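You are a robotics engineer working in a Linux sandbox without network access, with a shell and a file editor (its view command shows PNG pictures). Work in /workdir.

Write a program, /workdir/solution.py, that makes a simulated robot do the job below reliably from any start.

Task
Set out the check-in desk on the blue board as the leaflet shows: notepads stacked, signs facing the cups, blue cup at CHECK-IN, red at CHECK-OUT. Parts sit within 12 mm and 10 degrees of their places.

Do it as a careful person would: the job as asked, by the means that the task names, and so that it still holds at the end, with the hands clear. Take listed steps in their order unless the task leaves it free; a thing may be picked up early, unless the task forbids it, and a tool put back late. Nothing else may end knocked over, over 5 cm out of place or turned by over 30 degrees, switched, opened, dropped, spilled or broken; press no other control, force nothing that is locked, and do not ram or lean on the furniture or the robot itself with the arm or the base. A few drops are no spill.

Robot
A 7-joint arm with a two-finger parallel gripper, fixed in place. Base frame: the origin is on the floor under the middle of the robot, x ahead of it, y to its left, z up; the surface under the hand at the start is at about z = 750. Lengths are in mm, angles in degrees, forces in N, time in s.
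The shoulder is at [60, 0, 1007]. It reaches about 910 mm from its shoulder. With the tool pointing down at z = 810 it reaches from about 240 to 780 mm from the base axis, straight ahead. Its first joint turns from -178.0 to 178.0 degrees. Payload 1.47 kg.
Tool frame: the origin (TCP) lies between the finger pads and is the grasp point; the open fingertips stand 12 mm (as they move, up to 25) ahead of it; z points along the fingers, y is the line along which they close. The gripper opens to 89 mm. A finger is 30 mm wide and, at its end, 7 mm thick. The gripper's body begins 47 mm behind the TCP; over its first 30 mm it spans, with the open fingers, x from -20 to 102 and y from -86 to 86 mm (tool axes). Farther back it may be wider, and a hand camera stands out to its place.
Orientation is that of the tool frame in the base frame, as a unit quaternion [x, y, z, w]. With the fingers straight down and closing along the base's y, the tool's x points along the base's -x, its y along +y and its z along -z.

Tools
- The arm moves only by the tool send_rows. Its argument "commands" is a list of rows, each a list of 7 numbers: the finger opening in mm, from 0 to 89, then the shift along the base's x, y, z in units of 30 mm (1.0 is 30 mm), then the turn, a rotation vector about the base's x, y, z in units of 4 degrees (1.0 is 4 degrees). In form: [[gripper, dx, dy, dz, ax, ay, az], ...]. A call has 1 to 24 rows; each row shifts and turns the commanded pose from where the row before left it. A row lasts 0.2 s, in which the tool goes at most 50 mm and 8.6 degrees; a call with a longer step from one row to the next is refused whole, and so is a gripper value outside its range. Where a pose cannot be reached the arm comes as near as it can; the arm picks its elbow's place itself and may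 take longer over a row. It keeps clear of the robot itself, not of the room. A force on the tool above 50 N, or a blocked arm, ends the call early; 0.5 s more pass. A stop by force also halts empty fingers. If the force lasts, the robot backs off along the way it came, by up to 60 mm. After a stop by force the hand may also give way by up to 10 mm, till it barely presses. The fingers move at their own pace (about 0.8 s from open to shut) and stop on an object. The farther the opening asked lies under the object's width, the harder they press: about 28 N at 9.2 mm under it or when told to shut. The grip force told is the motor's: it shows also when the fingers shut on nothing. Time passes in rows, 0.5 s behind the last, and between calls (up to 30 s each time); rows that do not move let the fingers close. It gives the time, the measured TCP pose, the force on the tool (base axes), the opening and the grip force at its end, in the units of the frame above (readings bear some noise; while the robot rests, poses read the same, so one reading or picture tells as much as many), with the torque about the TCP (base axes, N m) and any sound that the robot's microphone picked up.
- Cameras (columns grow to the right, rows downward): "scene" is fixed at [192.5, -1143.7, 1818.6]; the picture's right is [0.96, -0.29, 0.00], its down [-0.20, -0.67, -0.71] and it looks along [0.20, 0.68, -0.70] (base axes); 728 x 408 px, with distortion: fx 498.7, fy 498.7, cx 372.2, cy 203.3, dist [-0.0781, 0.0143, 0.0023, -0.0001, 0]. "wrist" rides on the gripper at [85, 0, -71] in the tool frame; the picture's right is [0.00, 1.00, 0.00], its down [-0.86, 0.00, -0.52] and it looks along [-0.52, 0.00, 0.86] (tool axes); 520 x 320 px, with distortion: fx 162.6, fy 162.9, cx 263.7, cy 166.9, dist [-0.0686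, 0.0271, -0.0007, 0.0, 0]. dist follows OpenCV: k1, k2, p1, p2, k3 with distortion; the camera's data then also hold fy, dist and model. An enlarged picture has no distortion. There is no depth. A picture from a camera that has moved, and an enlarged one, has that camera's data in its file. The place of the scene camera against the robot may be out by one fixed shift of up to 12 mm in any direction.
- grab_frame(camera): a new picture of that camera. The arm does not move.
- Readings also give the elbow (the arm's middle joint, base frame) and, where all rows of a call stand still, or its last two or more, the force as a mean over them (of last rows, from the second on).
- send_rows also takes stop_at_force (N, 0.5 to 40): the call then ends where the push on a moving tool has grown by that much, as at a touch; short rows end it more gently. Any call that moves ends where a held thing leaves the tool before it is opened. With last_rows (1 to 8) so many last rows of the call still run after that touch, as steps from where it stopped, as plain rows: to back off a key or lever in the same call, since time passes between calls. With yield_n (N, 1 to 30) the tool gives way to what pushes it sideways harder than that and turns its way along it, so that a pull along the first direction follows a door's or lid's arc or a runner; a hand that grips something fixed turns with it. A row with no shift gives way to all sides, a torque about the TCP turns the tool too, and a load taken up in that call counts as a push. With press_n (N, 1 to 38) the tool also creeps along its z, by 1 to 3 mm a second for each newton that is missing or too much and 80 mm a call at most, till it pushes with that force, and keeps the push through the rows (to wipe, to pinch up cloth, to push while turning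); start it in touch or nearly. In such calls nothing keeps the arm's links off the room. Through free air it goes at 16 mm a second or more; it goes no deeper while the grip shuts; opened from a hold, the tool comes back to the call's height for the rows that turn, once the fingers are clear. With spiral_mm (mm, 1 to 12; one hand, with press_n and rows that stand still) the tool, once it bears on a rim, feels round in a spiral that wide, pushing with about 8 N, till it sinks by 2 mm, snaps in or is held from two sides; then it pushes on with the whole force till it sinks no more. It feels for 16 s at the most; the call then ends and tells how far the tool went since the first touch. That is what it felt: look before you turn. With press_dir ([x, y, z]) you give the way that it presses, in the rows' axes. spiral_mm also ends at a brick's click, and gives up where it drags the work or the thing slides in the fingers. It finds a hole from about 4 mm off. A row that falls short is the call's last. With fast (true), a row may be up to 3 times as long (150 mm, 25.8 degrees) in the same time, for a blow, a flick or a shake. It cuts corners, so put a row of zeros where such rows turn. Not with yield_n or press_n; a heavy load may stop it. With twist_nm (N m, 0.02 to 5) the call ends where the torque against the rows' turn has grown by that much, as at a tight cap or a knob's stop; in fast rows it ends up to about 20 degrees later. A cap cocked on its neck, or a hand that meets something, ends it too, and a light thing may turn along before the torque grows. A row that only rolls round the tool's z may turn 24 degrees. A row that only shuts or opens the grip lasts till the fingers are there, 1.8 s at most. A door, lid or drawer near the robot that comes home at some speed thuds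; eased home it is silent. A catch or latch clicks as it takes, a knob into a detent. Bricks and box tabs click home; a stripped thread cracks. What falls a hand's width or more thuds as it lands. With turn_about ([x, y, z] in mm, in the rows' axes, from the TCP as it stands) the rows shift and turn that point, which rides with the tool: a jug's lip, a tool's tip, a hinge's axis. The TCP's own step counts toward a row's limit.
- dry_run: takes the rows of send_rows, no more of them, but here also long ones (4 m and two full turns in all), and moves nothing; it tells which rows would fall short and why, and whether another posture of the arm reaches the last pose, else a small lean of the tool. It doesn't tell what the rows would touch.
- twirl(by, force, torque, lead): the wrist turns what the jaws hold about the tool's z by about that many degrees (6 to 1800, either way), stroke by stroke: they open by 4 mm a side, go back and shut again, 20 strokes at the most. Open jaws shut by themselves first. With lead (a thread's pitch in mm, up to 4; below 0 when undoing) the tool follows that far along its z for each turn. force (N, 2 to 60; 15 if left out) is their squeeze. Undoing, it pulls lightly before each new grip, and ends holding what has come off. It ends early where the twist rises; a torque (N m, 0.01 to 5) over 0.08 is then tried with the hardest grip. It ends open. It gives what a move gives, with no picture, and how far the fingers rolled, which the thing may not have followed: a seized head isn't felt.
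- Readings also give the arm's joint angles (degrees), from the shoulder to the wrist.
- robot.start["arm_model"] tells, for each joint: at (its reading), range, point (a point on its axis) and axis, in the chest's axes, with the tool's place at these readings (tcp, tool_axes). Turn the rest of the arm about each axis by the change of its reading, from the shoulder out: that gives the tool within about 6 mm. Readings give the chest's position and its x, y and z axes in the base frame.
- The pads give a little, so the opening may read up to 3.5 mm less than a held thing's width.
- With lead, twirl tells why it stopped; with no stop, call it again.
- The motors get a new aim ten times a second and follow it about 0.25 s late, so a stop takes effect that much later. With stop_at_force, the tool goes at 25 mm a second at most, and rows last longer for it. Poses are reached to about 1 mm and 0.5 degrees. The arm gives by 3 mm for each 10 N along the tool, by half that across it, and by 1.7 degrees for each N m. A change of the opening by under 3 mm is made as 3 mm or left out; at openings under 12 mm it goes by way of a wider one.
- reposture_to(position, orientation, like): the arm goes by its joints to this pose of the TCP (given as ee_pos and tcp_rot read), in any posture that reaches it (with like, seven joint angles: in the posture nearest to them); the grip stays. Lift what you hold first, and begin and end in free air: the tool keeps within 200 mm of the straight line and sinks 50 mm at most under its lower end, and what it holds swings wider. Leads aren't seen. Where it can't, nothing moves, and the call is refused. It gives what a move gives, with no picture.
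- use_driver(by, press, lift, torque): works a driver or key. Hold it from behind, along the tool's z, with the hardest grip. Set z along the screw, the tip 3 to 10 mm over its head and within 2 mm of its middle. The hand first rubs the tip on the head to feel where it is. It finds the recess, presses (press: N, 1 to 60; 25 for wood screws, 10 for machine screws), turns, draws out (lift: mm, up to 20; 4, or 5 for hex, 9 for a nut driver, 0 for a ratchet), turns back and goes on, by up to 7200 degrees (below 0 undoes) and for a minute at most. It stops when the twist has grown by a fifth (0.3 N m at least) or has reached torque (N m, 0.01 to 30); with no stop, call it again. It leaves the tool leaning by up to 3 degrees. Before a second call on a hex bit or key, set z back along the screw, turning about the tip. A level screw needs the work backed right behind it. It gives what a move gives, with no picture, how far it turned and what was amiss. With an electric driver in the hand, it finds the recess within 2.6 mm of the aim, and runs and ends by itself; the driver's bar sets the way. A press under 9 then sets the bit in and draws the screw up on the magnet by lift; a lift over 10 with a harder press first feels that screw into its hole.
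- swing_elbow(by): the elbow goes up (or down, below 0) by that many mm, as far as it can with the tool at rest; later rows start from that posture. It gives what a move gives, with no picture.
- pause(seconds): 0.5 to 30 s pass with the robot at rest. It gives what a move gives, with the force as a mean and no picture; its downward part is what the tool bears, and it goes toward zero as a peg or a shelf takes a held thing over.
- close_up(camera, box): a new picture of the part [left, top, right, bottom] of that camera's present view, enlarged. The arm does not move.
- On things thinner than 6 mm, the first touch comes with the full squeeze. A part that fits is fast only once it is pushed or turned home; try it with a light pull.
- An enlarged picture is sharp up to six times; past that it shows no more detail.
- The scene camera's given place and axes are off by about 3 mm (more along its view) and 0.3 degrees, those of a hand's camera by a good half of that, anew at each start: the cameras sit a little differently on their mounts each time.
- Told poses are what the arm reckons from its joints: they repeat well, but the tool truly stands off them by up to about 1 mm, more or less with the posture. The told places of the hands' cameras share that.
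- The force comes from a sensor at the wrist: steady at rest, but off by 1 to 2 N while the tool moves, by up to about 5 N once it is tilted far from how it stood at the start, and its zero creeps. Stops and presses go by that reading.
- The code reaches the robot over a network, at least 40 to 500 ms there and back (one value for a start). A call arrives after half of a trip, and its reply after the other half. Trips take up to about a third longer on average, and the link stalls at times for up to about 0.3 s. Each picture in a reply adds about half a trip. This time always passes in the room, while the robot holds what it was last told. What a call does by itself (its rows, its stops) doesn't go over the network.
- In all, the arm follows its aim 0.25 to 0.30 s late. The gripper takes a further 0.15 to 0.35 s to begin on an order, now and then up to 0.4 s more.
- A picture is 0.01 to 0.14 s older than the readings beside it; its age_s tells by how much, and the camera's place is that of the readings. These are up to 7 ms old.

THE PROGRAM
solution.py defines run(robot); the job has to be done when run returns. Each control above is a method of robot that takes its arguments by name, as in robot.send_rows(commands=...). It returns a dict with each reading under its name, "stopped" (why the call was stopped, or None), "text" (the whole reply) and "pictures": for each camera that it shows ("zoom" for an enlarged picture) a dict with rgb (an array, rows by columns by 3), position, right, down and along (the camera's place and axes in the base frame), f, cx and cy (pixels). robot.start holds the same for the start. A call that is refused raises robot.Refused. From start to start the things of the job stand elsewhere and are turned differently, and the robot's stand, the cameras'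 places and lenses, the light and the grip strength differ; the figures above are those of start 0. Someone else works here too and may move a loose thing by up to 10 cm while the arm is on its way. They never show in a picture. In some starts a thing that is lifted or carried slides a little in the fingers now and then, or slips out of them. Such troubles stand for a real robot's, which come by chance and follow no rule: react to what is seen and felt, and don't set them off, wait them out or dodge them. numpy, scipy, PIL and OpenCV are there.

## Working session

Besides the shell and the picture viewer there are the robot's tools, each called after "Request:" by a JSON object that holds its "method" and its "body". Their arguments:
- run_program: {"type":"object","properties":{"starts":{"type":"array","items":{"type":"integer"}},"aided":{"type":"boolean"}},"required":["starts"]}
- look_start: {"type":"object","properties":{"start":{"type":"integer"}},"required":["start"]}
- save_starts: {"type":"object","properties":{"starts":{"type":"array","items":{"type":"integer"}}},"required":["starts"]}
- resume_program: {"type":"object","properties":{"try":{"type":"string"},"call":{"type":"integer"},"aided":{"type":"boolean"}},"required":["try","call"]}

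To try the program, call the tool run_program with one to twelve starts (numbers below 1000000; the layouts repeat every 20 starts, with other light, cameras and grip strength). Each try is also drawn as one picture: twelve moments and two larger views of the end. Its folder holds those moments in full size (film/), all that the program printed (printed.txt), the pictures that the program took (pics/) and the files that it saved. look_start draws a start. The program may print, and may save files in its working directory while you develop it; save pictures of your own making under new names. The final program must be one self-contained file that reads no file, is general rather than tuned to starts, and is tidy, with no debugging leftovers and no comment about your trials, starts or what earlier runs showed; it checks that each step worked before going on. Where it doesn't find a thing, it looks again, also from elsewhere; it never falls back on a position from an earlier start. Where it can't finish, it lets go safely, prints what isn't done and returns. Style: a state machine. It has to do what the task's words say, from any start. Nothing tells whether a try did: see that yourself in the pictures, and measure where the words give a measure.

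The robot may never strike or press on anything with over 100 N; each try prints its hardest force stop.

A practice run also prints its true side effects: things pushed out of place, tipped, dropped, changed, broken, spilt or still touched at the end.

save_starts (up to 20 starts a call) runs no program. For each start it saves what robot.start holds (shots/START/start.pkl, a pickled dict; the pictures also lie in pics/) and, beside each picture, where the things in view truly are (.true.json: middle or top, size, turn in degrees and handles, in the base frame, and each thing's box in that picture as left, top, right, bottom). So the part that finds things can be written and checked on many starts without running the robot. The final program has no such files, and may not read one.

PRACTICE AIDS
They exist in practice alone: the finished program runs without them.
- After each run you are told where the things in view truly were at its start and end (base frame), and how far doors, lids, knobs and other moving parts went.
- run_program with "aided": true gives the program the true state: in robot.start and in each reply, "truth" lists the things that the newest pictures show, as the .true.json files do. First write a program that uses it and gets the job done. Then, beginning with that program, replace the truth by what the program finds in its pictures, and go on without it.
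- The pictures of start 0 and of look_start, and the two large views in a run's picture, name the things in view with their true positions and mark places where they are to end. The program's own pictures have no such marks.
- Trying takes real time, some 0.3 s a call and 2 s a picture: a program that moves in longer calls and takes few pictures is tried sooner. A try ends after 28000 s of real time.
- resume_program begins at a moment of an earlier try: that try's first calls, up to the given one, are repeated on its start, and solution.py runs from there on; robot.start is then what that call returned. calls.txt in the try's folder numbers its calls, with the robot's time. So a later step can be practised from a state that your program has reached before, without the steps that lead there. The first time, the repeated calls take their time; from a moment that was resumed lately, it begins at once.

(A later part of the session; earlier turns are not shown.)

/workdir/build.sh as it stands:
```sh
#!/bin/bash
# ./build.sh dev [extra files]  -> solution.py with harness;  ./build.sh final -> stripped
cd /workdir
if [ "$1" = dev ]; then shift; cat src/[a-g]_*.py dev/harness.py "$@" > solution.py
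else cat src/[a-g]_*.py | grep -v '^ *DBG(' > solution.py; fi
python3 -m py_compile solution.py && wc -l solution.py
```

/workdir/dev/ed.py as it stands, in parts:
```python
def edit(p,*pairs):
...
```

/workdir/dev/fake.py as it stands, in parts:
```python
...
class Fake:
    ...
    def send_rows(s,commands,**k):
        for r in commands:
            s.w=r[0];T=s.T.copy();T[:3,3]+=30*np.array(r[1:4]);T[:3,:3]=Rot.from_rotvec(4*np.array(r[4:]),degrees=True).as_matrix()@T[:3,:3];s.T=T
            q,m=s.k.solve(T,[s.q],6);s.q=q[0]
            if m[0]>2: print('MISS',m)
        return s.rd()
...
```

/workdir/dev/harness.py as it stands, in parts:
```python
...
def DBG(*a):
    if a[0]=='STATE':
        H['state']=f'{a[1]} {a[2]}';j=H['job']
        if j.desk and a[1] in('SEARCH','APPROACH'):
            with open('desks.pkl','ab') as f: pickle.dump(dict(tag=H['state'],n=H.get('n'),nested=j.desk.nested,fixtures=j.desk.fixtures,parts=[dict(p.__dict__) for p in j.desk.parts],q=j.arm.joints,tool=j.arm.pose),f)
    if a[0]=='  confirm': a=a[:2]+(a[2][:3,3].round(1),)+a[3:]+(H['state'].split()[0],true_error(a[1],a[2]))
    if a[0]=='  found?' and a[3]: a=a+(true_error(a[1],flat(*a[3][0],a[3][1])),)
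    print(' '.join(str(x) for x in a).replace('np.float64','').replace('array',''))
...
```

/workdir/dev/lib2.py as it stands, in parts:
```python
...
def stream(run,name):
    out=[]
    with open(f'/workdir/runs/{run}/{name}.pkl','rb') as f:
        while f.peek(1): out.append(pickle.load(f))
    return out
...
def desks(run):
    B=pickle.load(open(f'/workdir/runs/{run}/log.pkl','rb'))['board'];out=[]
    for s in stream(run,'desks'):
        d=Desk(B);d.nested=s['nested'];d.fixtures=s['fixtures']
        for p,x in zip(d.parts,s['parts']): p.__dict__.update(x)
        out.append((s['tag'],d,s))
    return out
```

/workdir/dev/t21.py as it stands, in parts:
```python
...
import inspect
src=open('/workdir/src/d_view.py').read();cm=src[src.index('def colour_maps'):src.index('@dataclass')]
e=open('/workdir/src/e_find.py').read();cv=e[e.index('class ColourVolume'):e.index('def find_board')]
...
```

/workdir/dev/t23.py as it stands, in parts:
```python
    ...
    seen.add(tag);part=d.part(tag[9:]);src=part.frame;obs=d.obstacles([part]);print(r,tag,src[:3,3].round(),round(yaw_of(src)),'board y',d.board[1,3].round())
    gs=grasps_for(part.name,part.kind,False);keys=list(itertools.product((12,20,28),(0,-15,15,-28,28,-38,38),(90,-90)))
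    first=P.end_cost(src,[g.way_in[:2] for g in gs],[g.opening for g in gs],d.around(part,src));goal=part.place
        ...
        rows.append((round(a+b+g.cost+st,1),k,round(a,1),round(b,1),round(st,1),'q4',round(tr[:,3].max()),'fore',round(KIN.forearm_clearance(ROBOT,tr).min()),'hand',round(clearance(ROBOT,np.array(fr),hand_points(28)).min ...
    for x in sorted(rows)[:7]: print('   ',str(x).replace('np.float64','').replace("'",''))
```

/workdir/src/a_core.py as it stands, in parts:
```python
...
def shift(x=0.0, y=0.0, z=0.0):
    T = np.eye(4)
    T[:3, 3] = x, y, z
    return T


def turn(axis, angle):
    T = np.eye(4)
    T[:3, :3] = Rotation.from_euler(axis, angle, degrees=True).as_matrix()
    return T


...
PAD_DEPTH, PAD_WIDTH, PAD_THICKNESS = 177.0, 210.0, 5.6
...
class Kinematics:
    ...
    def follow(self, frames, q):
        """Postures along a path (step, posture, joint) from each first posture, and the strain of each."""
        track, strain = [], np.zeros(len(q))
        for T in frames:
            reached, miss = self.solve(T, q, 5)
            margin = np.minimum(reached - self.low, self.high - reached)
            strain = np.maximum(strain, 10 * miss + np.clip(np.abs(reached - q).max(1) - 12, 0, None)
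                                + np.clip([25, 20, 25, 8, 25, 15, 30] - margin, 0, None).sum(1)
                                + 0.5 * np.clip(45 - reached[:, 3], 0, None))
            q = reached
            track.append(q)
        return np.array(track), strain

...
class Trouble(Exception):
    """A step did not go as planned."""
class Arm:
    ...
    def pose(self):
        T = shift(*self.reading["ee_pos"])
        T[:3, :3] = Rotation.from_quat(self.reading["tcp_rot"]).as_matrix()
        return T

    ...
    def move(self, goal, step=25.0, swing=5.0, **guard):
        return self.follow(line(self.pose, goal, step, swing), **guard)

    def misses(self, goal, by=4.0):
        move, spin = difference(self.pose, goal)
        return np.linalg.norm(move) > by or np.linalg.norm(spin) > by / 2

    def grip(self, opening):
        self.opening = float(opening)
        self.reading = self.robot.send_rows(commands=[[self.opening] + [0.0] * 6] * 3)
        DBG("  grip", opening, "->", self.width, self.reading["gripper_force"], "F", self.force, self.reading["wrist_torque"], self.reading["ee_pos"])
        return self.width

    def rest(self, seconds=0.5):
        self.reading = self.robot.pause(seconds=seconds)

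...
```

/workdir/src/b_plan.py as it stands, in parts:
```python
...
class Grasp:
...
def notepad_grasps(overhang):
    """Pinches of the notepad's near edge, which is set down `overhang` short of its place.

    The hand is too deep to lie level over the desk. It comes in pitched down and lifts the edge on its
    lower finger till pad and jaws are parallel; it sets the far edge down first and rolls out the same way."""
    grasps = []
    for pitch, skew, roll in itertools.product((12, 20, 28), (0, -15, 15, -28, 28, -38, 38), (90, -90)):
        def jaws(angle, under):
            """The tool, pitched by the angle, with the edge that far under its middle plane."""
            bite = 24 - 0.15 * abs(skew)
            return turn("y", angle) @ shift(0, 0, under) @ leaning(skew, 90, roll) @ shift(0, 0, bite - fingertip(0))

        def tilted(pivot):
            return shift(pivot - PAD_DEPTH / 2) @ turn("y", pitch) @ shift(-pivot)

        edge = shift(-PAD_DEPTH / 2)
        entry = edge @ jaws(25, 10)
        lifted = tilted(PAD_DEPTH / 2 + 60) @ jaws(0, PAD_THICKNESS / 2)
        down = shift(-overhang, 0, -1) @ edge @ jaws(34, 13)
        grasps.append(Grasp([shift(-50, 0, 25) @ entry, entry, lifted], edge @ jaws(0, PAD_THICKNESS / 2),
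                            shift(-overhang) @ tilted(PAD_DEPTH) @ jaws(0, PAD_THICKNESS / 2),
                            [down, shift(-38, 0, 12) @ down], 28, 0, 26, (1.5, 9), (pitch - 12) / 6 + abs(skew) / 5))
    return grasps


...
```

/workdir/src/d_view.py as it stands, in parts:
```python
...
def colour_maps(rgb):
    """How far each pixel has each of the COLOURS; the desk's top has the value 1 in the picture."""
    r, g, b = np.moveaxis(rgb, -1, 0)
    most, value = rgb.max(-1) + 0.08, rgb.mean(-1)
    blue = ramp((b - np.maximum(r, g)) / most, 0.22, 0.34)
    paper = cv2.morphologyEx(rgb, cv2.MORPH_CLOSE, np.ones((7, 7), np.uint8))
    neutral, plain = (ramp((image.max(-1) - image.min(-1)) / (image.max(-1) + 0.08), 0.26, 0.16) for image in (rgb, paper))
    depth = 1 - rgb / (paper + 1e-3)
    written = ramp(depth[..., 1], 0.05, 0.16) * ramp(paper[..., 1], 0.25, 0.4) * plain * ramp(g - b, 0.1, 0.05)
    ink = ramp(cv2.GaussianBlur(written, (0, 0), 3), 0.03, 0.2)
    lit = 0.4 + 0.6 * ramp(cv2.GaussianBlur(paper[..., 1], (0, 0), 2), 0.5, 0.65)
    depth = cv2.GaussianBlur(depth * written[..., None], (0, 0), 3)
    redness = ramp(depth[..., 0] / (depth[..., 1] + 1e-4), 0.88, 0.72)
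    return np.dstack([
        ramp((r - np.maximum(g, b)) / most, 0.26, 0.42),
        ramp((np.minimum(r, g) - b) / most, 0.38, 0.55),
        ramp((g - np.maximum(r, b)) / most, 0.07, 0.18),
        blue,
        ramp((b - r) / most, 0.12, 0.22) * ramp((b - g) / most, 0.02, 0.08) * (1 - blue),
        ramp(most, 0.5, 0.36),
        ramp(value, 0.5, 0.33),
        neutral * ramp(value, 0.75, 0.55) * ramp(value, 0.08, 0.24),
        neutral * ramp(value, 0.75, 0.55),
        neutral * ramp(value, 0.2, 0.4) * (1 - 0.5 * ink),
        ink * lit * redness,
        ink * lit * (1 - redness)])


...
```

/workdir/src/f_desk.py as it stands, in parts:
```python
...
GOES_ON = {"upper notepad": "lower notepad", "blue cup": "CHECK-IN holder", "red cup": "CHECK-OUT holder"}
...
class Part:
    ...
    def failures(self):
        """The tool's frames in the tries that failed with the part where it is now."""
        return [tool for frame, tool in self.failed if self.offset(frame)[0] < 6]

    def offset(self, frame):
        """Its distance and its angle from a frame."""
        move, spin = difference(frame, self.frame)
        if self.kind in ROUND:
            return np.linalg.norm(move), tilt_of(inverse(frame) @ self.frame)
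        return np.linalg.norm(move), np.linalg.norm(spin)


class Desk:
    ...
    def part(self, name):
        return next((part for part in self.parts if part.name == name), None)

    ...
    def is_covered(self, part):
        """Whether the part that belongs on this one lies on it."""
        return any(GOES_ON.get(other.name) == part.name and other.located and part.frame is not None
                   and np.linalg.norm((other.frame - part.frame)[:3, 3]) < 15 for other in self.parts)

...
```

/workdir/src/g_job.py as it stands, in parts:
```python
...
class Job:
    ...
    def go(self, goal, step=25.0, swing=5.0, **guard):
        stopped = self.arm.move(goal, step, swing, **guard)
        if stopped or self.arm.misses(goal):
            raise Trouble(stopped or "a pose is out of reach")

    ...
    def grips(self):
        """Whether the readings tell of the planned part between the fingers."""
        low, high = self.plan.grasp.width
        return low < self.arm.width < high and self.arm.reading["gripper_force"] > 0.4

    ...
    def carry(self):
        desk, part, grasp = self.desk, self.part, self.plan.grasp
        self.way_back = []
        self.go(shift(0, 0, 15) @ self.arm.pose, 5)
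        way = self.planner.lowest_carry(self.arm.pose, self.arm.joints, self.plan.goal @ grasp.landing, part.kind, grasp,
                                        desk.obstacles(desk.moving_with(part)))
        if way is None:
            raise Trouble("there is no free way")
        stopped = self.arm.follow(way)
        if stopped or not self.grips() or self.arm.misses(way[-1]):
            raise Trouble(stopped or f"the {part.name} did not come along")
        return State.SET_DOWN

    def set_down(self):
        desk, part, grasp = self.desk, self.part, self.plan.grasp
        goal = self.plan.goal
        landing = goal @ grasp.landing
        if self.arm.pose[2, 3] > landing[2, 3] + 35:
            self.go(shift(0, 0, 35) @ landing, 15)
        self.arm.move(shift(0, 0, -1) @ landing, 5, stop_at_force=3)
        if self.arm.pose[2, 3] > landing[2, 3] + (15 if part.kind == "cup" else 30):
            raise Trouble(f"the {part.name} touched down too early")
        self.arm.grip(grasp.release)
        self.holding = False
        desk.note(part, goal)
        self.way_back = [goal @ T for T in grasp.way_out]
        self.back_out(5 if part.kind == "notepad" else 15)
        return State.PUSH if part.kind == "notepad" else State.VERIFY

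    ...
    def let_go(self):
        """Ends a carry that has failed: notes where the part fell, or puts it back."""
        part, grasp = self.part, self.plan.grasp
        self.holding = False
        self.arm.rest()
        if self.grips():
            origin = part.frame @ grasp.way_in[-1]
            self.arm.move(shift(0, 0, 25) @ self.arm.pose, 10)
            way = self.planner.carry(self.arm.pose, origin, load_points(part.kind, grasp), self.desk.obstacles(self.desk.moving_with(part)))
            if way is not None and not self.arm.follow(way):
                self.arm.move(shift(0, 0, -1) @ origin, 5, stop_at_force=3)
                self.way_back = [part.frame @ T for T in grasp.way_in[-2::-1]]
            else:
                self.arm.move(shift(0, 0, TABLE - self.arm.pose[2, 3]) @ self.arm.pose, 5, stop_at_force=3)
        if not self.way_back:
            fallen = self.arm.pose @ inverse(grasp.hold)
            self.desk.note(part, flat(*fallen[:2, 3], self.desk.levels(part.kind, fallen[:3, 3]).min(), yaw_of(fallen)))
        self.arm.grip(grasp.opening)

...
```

```bash
cd /workdir/dev && python3 - <<'E'
from ed import edit
edit('src/d_view.py',("/ most, 0.22, 0.34)","/ most, 0.21, 0.29)"))
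edit('src/a_core.py',("""        self.opening = float(opening)
        self.reading = self.robot.send_rows(commands=[[self.opening] + [0.0] * 6] * 3)
""","""        \"\"\"Asks for an opening, and waits till the fingers stand still.\"\"\"
        self.opening = float(opening)
        self.reading = self.robot.send_rows(commands=[[self.opening] + [0.0] * 6] * 3)
        for _ in range(4):
            before = self.width
            self.rest()
            if abs(self.width - before) < 2:
                break
"""),
("""+ 0.5 * np.clip(45 - reached[:, 3], 0, None))""","""+ 0.5 * np.abs(reached[:, 3] - reached[:, 3].clip(45, 164)))"""),
("""        DBG("  grip", opening, "->", self.width, self.reading["gripper_force"], "F", self.force, self.reading["wrist_torque"], self.reading["ee_pos"])
        return self.width
""","""        DBG("  grip", opening, "->", self.width, self.reading["gripper_force"], "F", self.force, self.reading["wrist_torque"], self.reading["ee_pos"])
"""))
edit('src/b_plan.py',("for pitch, skew, roll in itertools.product((12, 20, 28), (0, -15, 15, -28, 28, -38, 38), (90, -90)):",
"for lift, pitch, skew, roll in itertools.product((12, 19), (12, 20), (0, -15, 15, -28, 28, -38, 38), (90, -90)):"),
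("""        def tilted(pivot):
            return shift(pivot - PAD_DEPTH / 2) @ turn("y", pitch) @ shift(-pivot)
""","""        def tilted(pivot, angle):
            return shift(pivot - PAD_DEPTH / 2) @ turn("y", angle) @ shift(-pivot)
"""),("tilted(PAD_DEPTH / 2 + 60) @","tilted(PAD_DEPTH / 2 + 60, lift) @"),("tilted(PAD_DEPTH) @","tilted(PAD_DEPTH, pitch) @"),
("(1.5, 9), (pitch - 12) / 6 + abs(skew) / 5))","(1.5, 9),\n                            (lift - 12) / 2 + (pitch - 12) / 6 + skew ** 2 / 200))"))
edit('src/f_desk.py',("if self.offset(frame)[0] < 6]","if self.offset(frame)[0] < 15]"),
("""        \"\"\"Whether the part that belongs on this one lies on it.\"\"\"
        return any(GOES_ON.get(other.name) == part.name and other.located and part.frame is not None
""","""        \"\"\"Whether the part that belongs on this one lay on it when last seen.\"\"\"
        return any(GOES_ON.get(other.name) == part.name and other.frame is not None and part.frame is not None
"""))
edit('src/g_job.py',("""        if stopped or not self.grips() or self.arm.misses(way[-1]):
            raise Trouble(stopped or f"the {part.name} did not come along")
""","""        self.arm.rest()
        if not self.grips() or self.arm.misses(way[-1], 30):
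            raise Trouble(stopped or f"the {part.name} did not come along")
"""),
("""            self.go(shift(0, 0, 35) @ landing, 15)
        self.arm.move(shift(0, 0, -1) @ landing, 5, stop_at_force=3)
        if self.arm.pose[2, 3] > landing[2, 3] + (15 if part.kind == "cup" else 30):
            raise Trouble(f"the {part.name} touched down too early")
""","""            self.arm.move(shift(0, 0, 35) @ landing, 15)
        self.arm.rest()
        if not self.grips():
            raise Trouble(f"the {part.name} has slipped out")
        self.arm.move(shift(0, 0, -1) @ landing, 5, stop_at_force=3)
        if self.arm.misses(landing, 15 if part.kind == "cup" else 30):
            raise Trouble(f"the {part.name} touched down too early")
"""))
E
export OMP_NUM_THREADS=1; sed -i 's/itertools.product((12,20,28),(0/itertools.product((12,19),(12,20),(0/; s/\[:7\]: print/[:3]: print/' t23.py; (python3 t23.py 71 72 74 > /tmp/a.txt 2>&1 &  python3 t23.py 73 75 > /tmp/b.txt 2>&1; wait); cat /tmp/a.txt /tmp/b.txt; cat t12.py
```

```text
71 APPROACH lower notepad [ 319. -447.  791.] -6 board y -1.0
    ((8.2), (12, 12, 28, 90), (0.1), (0.1), (4.0), q4, 168, fore, 68, hand, 82, elb, 151)
    ((8.7), (12, 20, 15, 90), (0.0), (0.4), (5.8), q4, 171, fore, 42, hand, 37, elb, 113)
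    ((9.3), (12, 12, 38, 90), (0.2), (0.0), (1.8), q4, 163, fore, 90, hand, 99, elb, 151)
72 APPROACH lower notepad [341. 229. 790.] 3 board y -200.0
    ((16.1), (12, 20, -38, -90), (0.2), (0.6), (6.8), q4, 165, fore, 80, hand, 32, elb, 68)
    ((18.4), (12, 12, -38, -90), (0.2), (0.6), (10.4), q4, 167, fore, 70, hand, 32, elb, 68)
    ((19.2), (12, 20, -38, 90), (1.8), (1.4), (7.4), q4, 165, fore, 80, hand, 32, elb, 67)
72 APPROACH upper notepad [ 342. -604.  790.] 2 board y -200.0
    ((2.3), (12, 12, 0, 90), (0.0), (0.2), (2.1), q4, 161, fore, 96, hand, 107, elb, 151)
    ((3.5), (12, 20, 0, 90), (0.0), (0.2), (2.0), q4, 161, fore, 94, hand, 115, elb, 151)
    ((5.8), (19, 12, 0, 90), (0.0), (0.2), (2.1), q4, 161, fore, 96, hand, 107, elb, 151)
74 APPROACH lower notepad [322. 401. 790.] 3 board y 0.0
    ((8.4), (12, 12, -28, -90), (0.1), (0.1), (4.3), q4, 168, fore, 64, hand, 81, elb, 46)
    ((8.8), (12, 20, -15, -90), (0.0), (0.4), (5.9), q4, 171, fore, 42, hand, 36, elb, 44)
    ((9.3), (12, 12, -38, -90), (0.2), (0.0), (1.8), q4, 163, fore, 90, hand, 93, elb, 56)
74 APPROACH upper notepad [ 356. -417.  789.] -2 board y 0.0
    ((9.8), (12, 12, 28, 90), (0.1), (0.1), (5.7), q4, 171, fore, 51, hand, 69, elb, 151)
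    ((10.1), (12, 12, 38, 90), (0.2), (0.0), (2.7), q4, 166, fore, 77, hand, 96, elb, 151)
    ((11.0), (12, 20, 28, 90), (0.1), (0.1), (5.5), q4, 171, fore, 49, hand, 69, elb, 121)
73 APPROACH lower notepad [ 340. -533.  789.] 1 board y -99.0
    ((3.9), (12, 12, 15, 90), (0.0), (0.1), (2.6), q4, 165, fore, 81, hand, 91, elb, 151)
    ((4.8), (12, 20, 15, 90), (0.0), (0.1), (2.2), q4, 165, fore, 77, hand, 100, elb, 135)
    ((6.6), (12, 12, 0, 90), (0.0), (0.4), (6.2), q4, 172, fore, 53, hand, 46, elb, 151)
73 APPROACH upper notepad [326. 310. 790.] 11 board y -99.0
    ((13.7), (12, 20, -28, -90), (0.1), (0.5), (7.9), q4, 174, fore, 33, hand, 24, elb, 51)
    ((13.9), (12, 12, -38, -90), (0.1), (0.2), (6.4), q4, 173, fore, 40, hand, 54, elb, 50)
    ((14.7), (12, 20, -38, -90), (0.1), (0.2), (5.8), q4, 172, fore, 43, hand, 54, elb, 50)
75 APPROACH lower notepad [ 334. -456.  790.] 3 board y -51.0
    ((6.0), (12, 12, 28, 90), (0.1), (0.0), (1.9), q4, 164, fore, 86, hand, 96, elb, 151)
    ((6.7), (12, 12, 15, 90), (0.1), (0.2), (5.3), q4, 170, fore, 60, hand, 64, elb, 151)
    ((7.2), (12, 20, 15, 90), (0.1), (0.2), (4.4), q4, 169, fore, 55, hand, 65, elb, 115)
75 APPROACH upper notepad [340. 378. 790.] 6 board y -51.0
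    ((12.3), (12, 12, -38, -90), (0.2), (0.1), (4.8), q4, 170, fore, 57, hand, 78, elb, 56)
    ((13.2), (12, 20, -28, -90), (0.1), (0.3), (7.6), q4, 174, fore, 33, hand, 40, elb, 52)
    ((13.5), (12, 20, -38, -90), (0.2), (0.1), (4.6), q4, 170, fore, 55, hand, 78, elb, 56)
from lib import *
import json
S.DBG=lambda *a:None
BY={0:-100,1:-50,2:-50,3:-50,5:-100,11:0,12:-200,14:0,15:-50,18:0,19:0}
from harn import TNAME
def desk_of(d):
    L=log(d);B=true_board(L);desk=Desk(B);T={}
    for e in L[:20]:
        for t in e['truth']:
            if t['name'] in LOOKOF: T[t['name'],round(t['centre'][1],-1)]=t
    for p in desk.parts:
        k=[k for k in T if k[0]==TNAME[p.name]][0];desk.note(p,tframe(T.pop(k)))
    desk.nested=True;return desk
low=lambda desk,T,F,o:clearance([x for x in desk.fixtures if x[0] in GROUND],T@np.array(F),hand_points(o)).min()
S.LOW=-50
if __name__=='__main__':
  P=Planner(KIN);ims=[]
  for d in RUNS[int(sys.argv[1])::2][:int(sys.argv[2])]:
    desk=desk_of(d);row=[];im=np.full((450,500,3),255,np.uint8);px=lambda p:(int(200-p[1]/2.7),int(400-p[0]/2.2))
    cv2.polylines(im,[np.array([px(p) for p in apply(desk.board,oblong(-200,200,-270,270,0))])],0,(0,0,0))
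    for i,p in enumerate(desk.parts):
        t0=time.time();tg=desk.target(p)
        pl=P.plan(desk,p,[tg]);pl=pl and [pl]
        if pl:
            g=pl[0].grasp;q=KIN.follow(through([p.frame@T for T in g.way_in]),pl[0].posture[None])[0][-1,0];way=P.lowest_carry(p.frame@g.way_in[-1],q,pl[0].goal@g.landing,p.kind,g,desk.obstacles(desk.moving_with(p)));F=[T@inverse(g.hold) for T in way];z=[apply(T,hull_points(p.kind)[:,:3])[:,2].min()-756 for T in F]
            row.append(f'{p.kind} c{pl[0].cost:.0f} h{np.mean(z):.0f}/{max(z):.0f} g{low(desk,p.frame,g.way_in[:2],g.opening):.0f}/{low(desk,pl[0].goal,[g.way_out[0],g.landing],g.release):.0f}')
            for T,h in zip(F,z): cv2.circle(im,px(T[:3,3]),int(1+h/25),[int(c) for c in np.random.default_rng(i).integers(0,220,3)],1)
        else: row.append(p.name+' NONE')
        if p is desk.red: desk.nested=False
        desk.note(p,tg)
    print(d,' | '.join(row));ims.append(im)
  mont(ims,3,gamma=1,out=f'm{sys.argv[1]}.png')
```

```bash
cd /workdir && ./build.sh dev
```

```text
1888 solution.py
```

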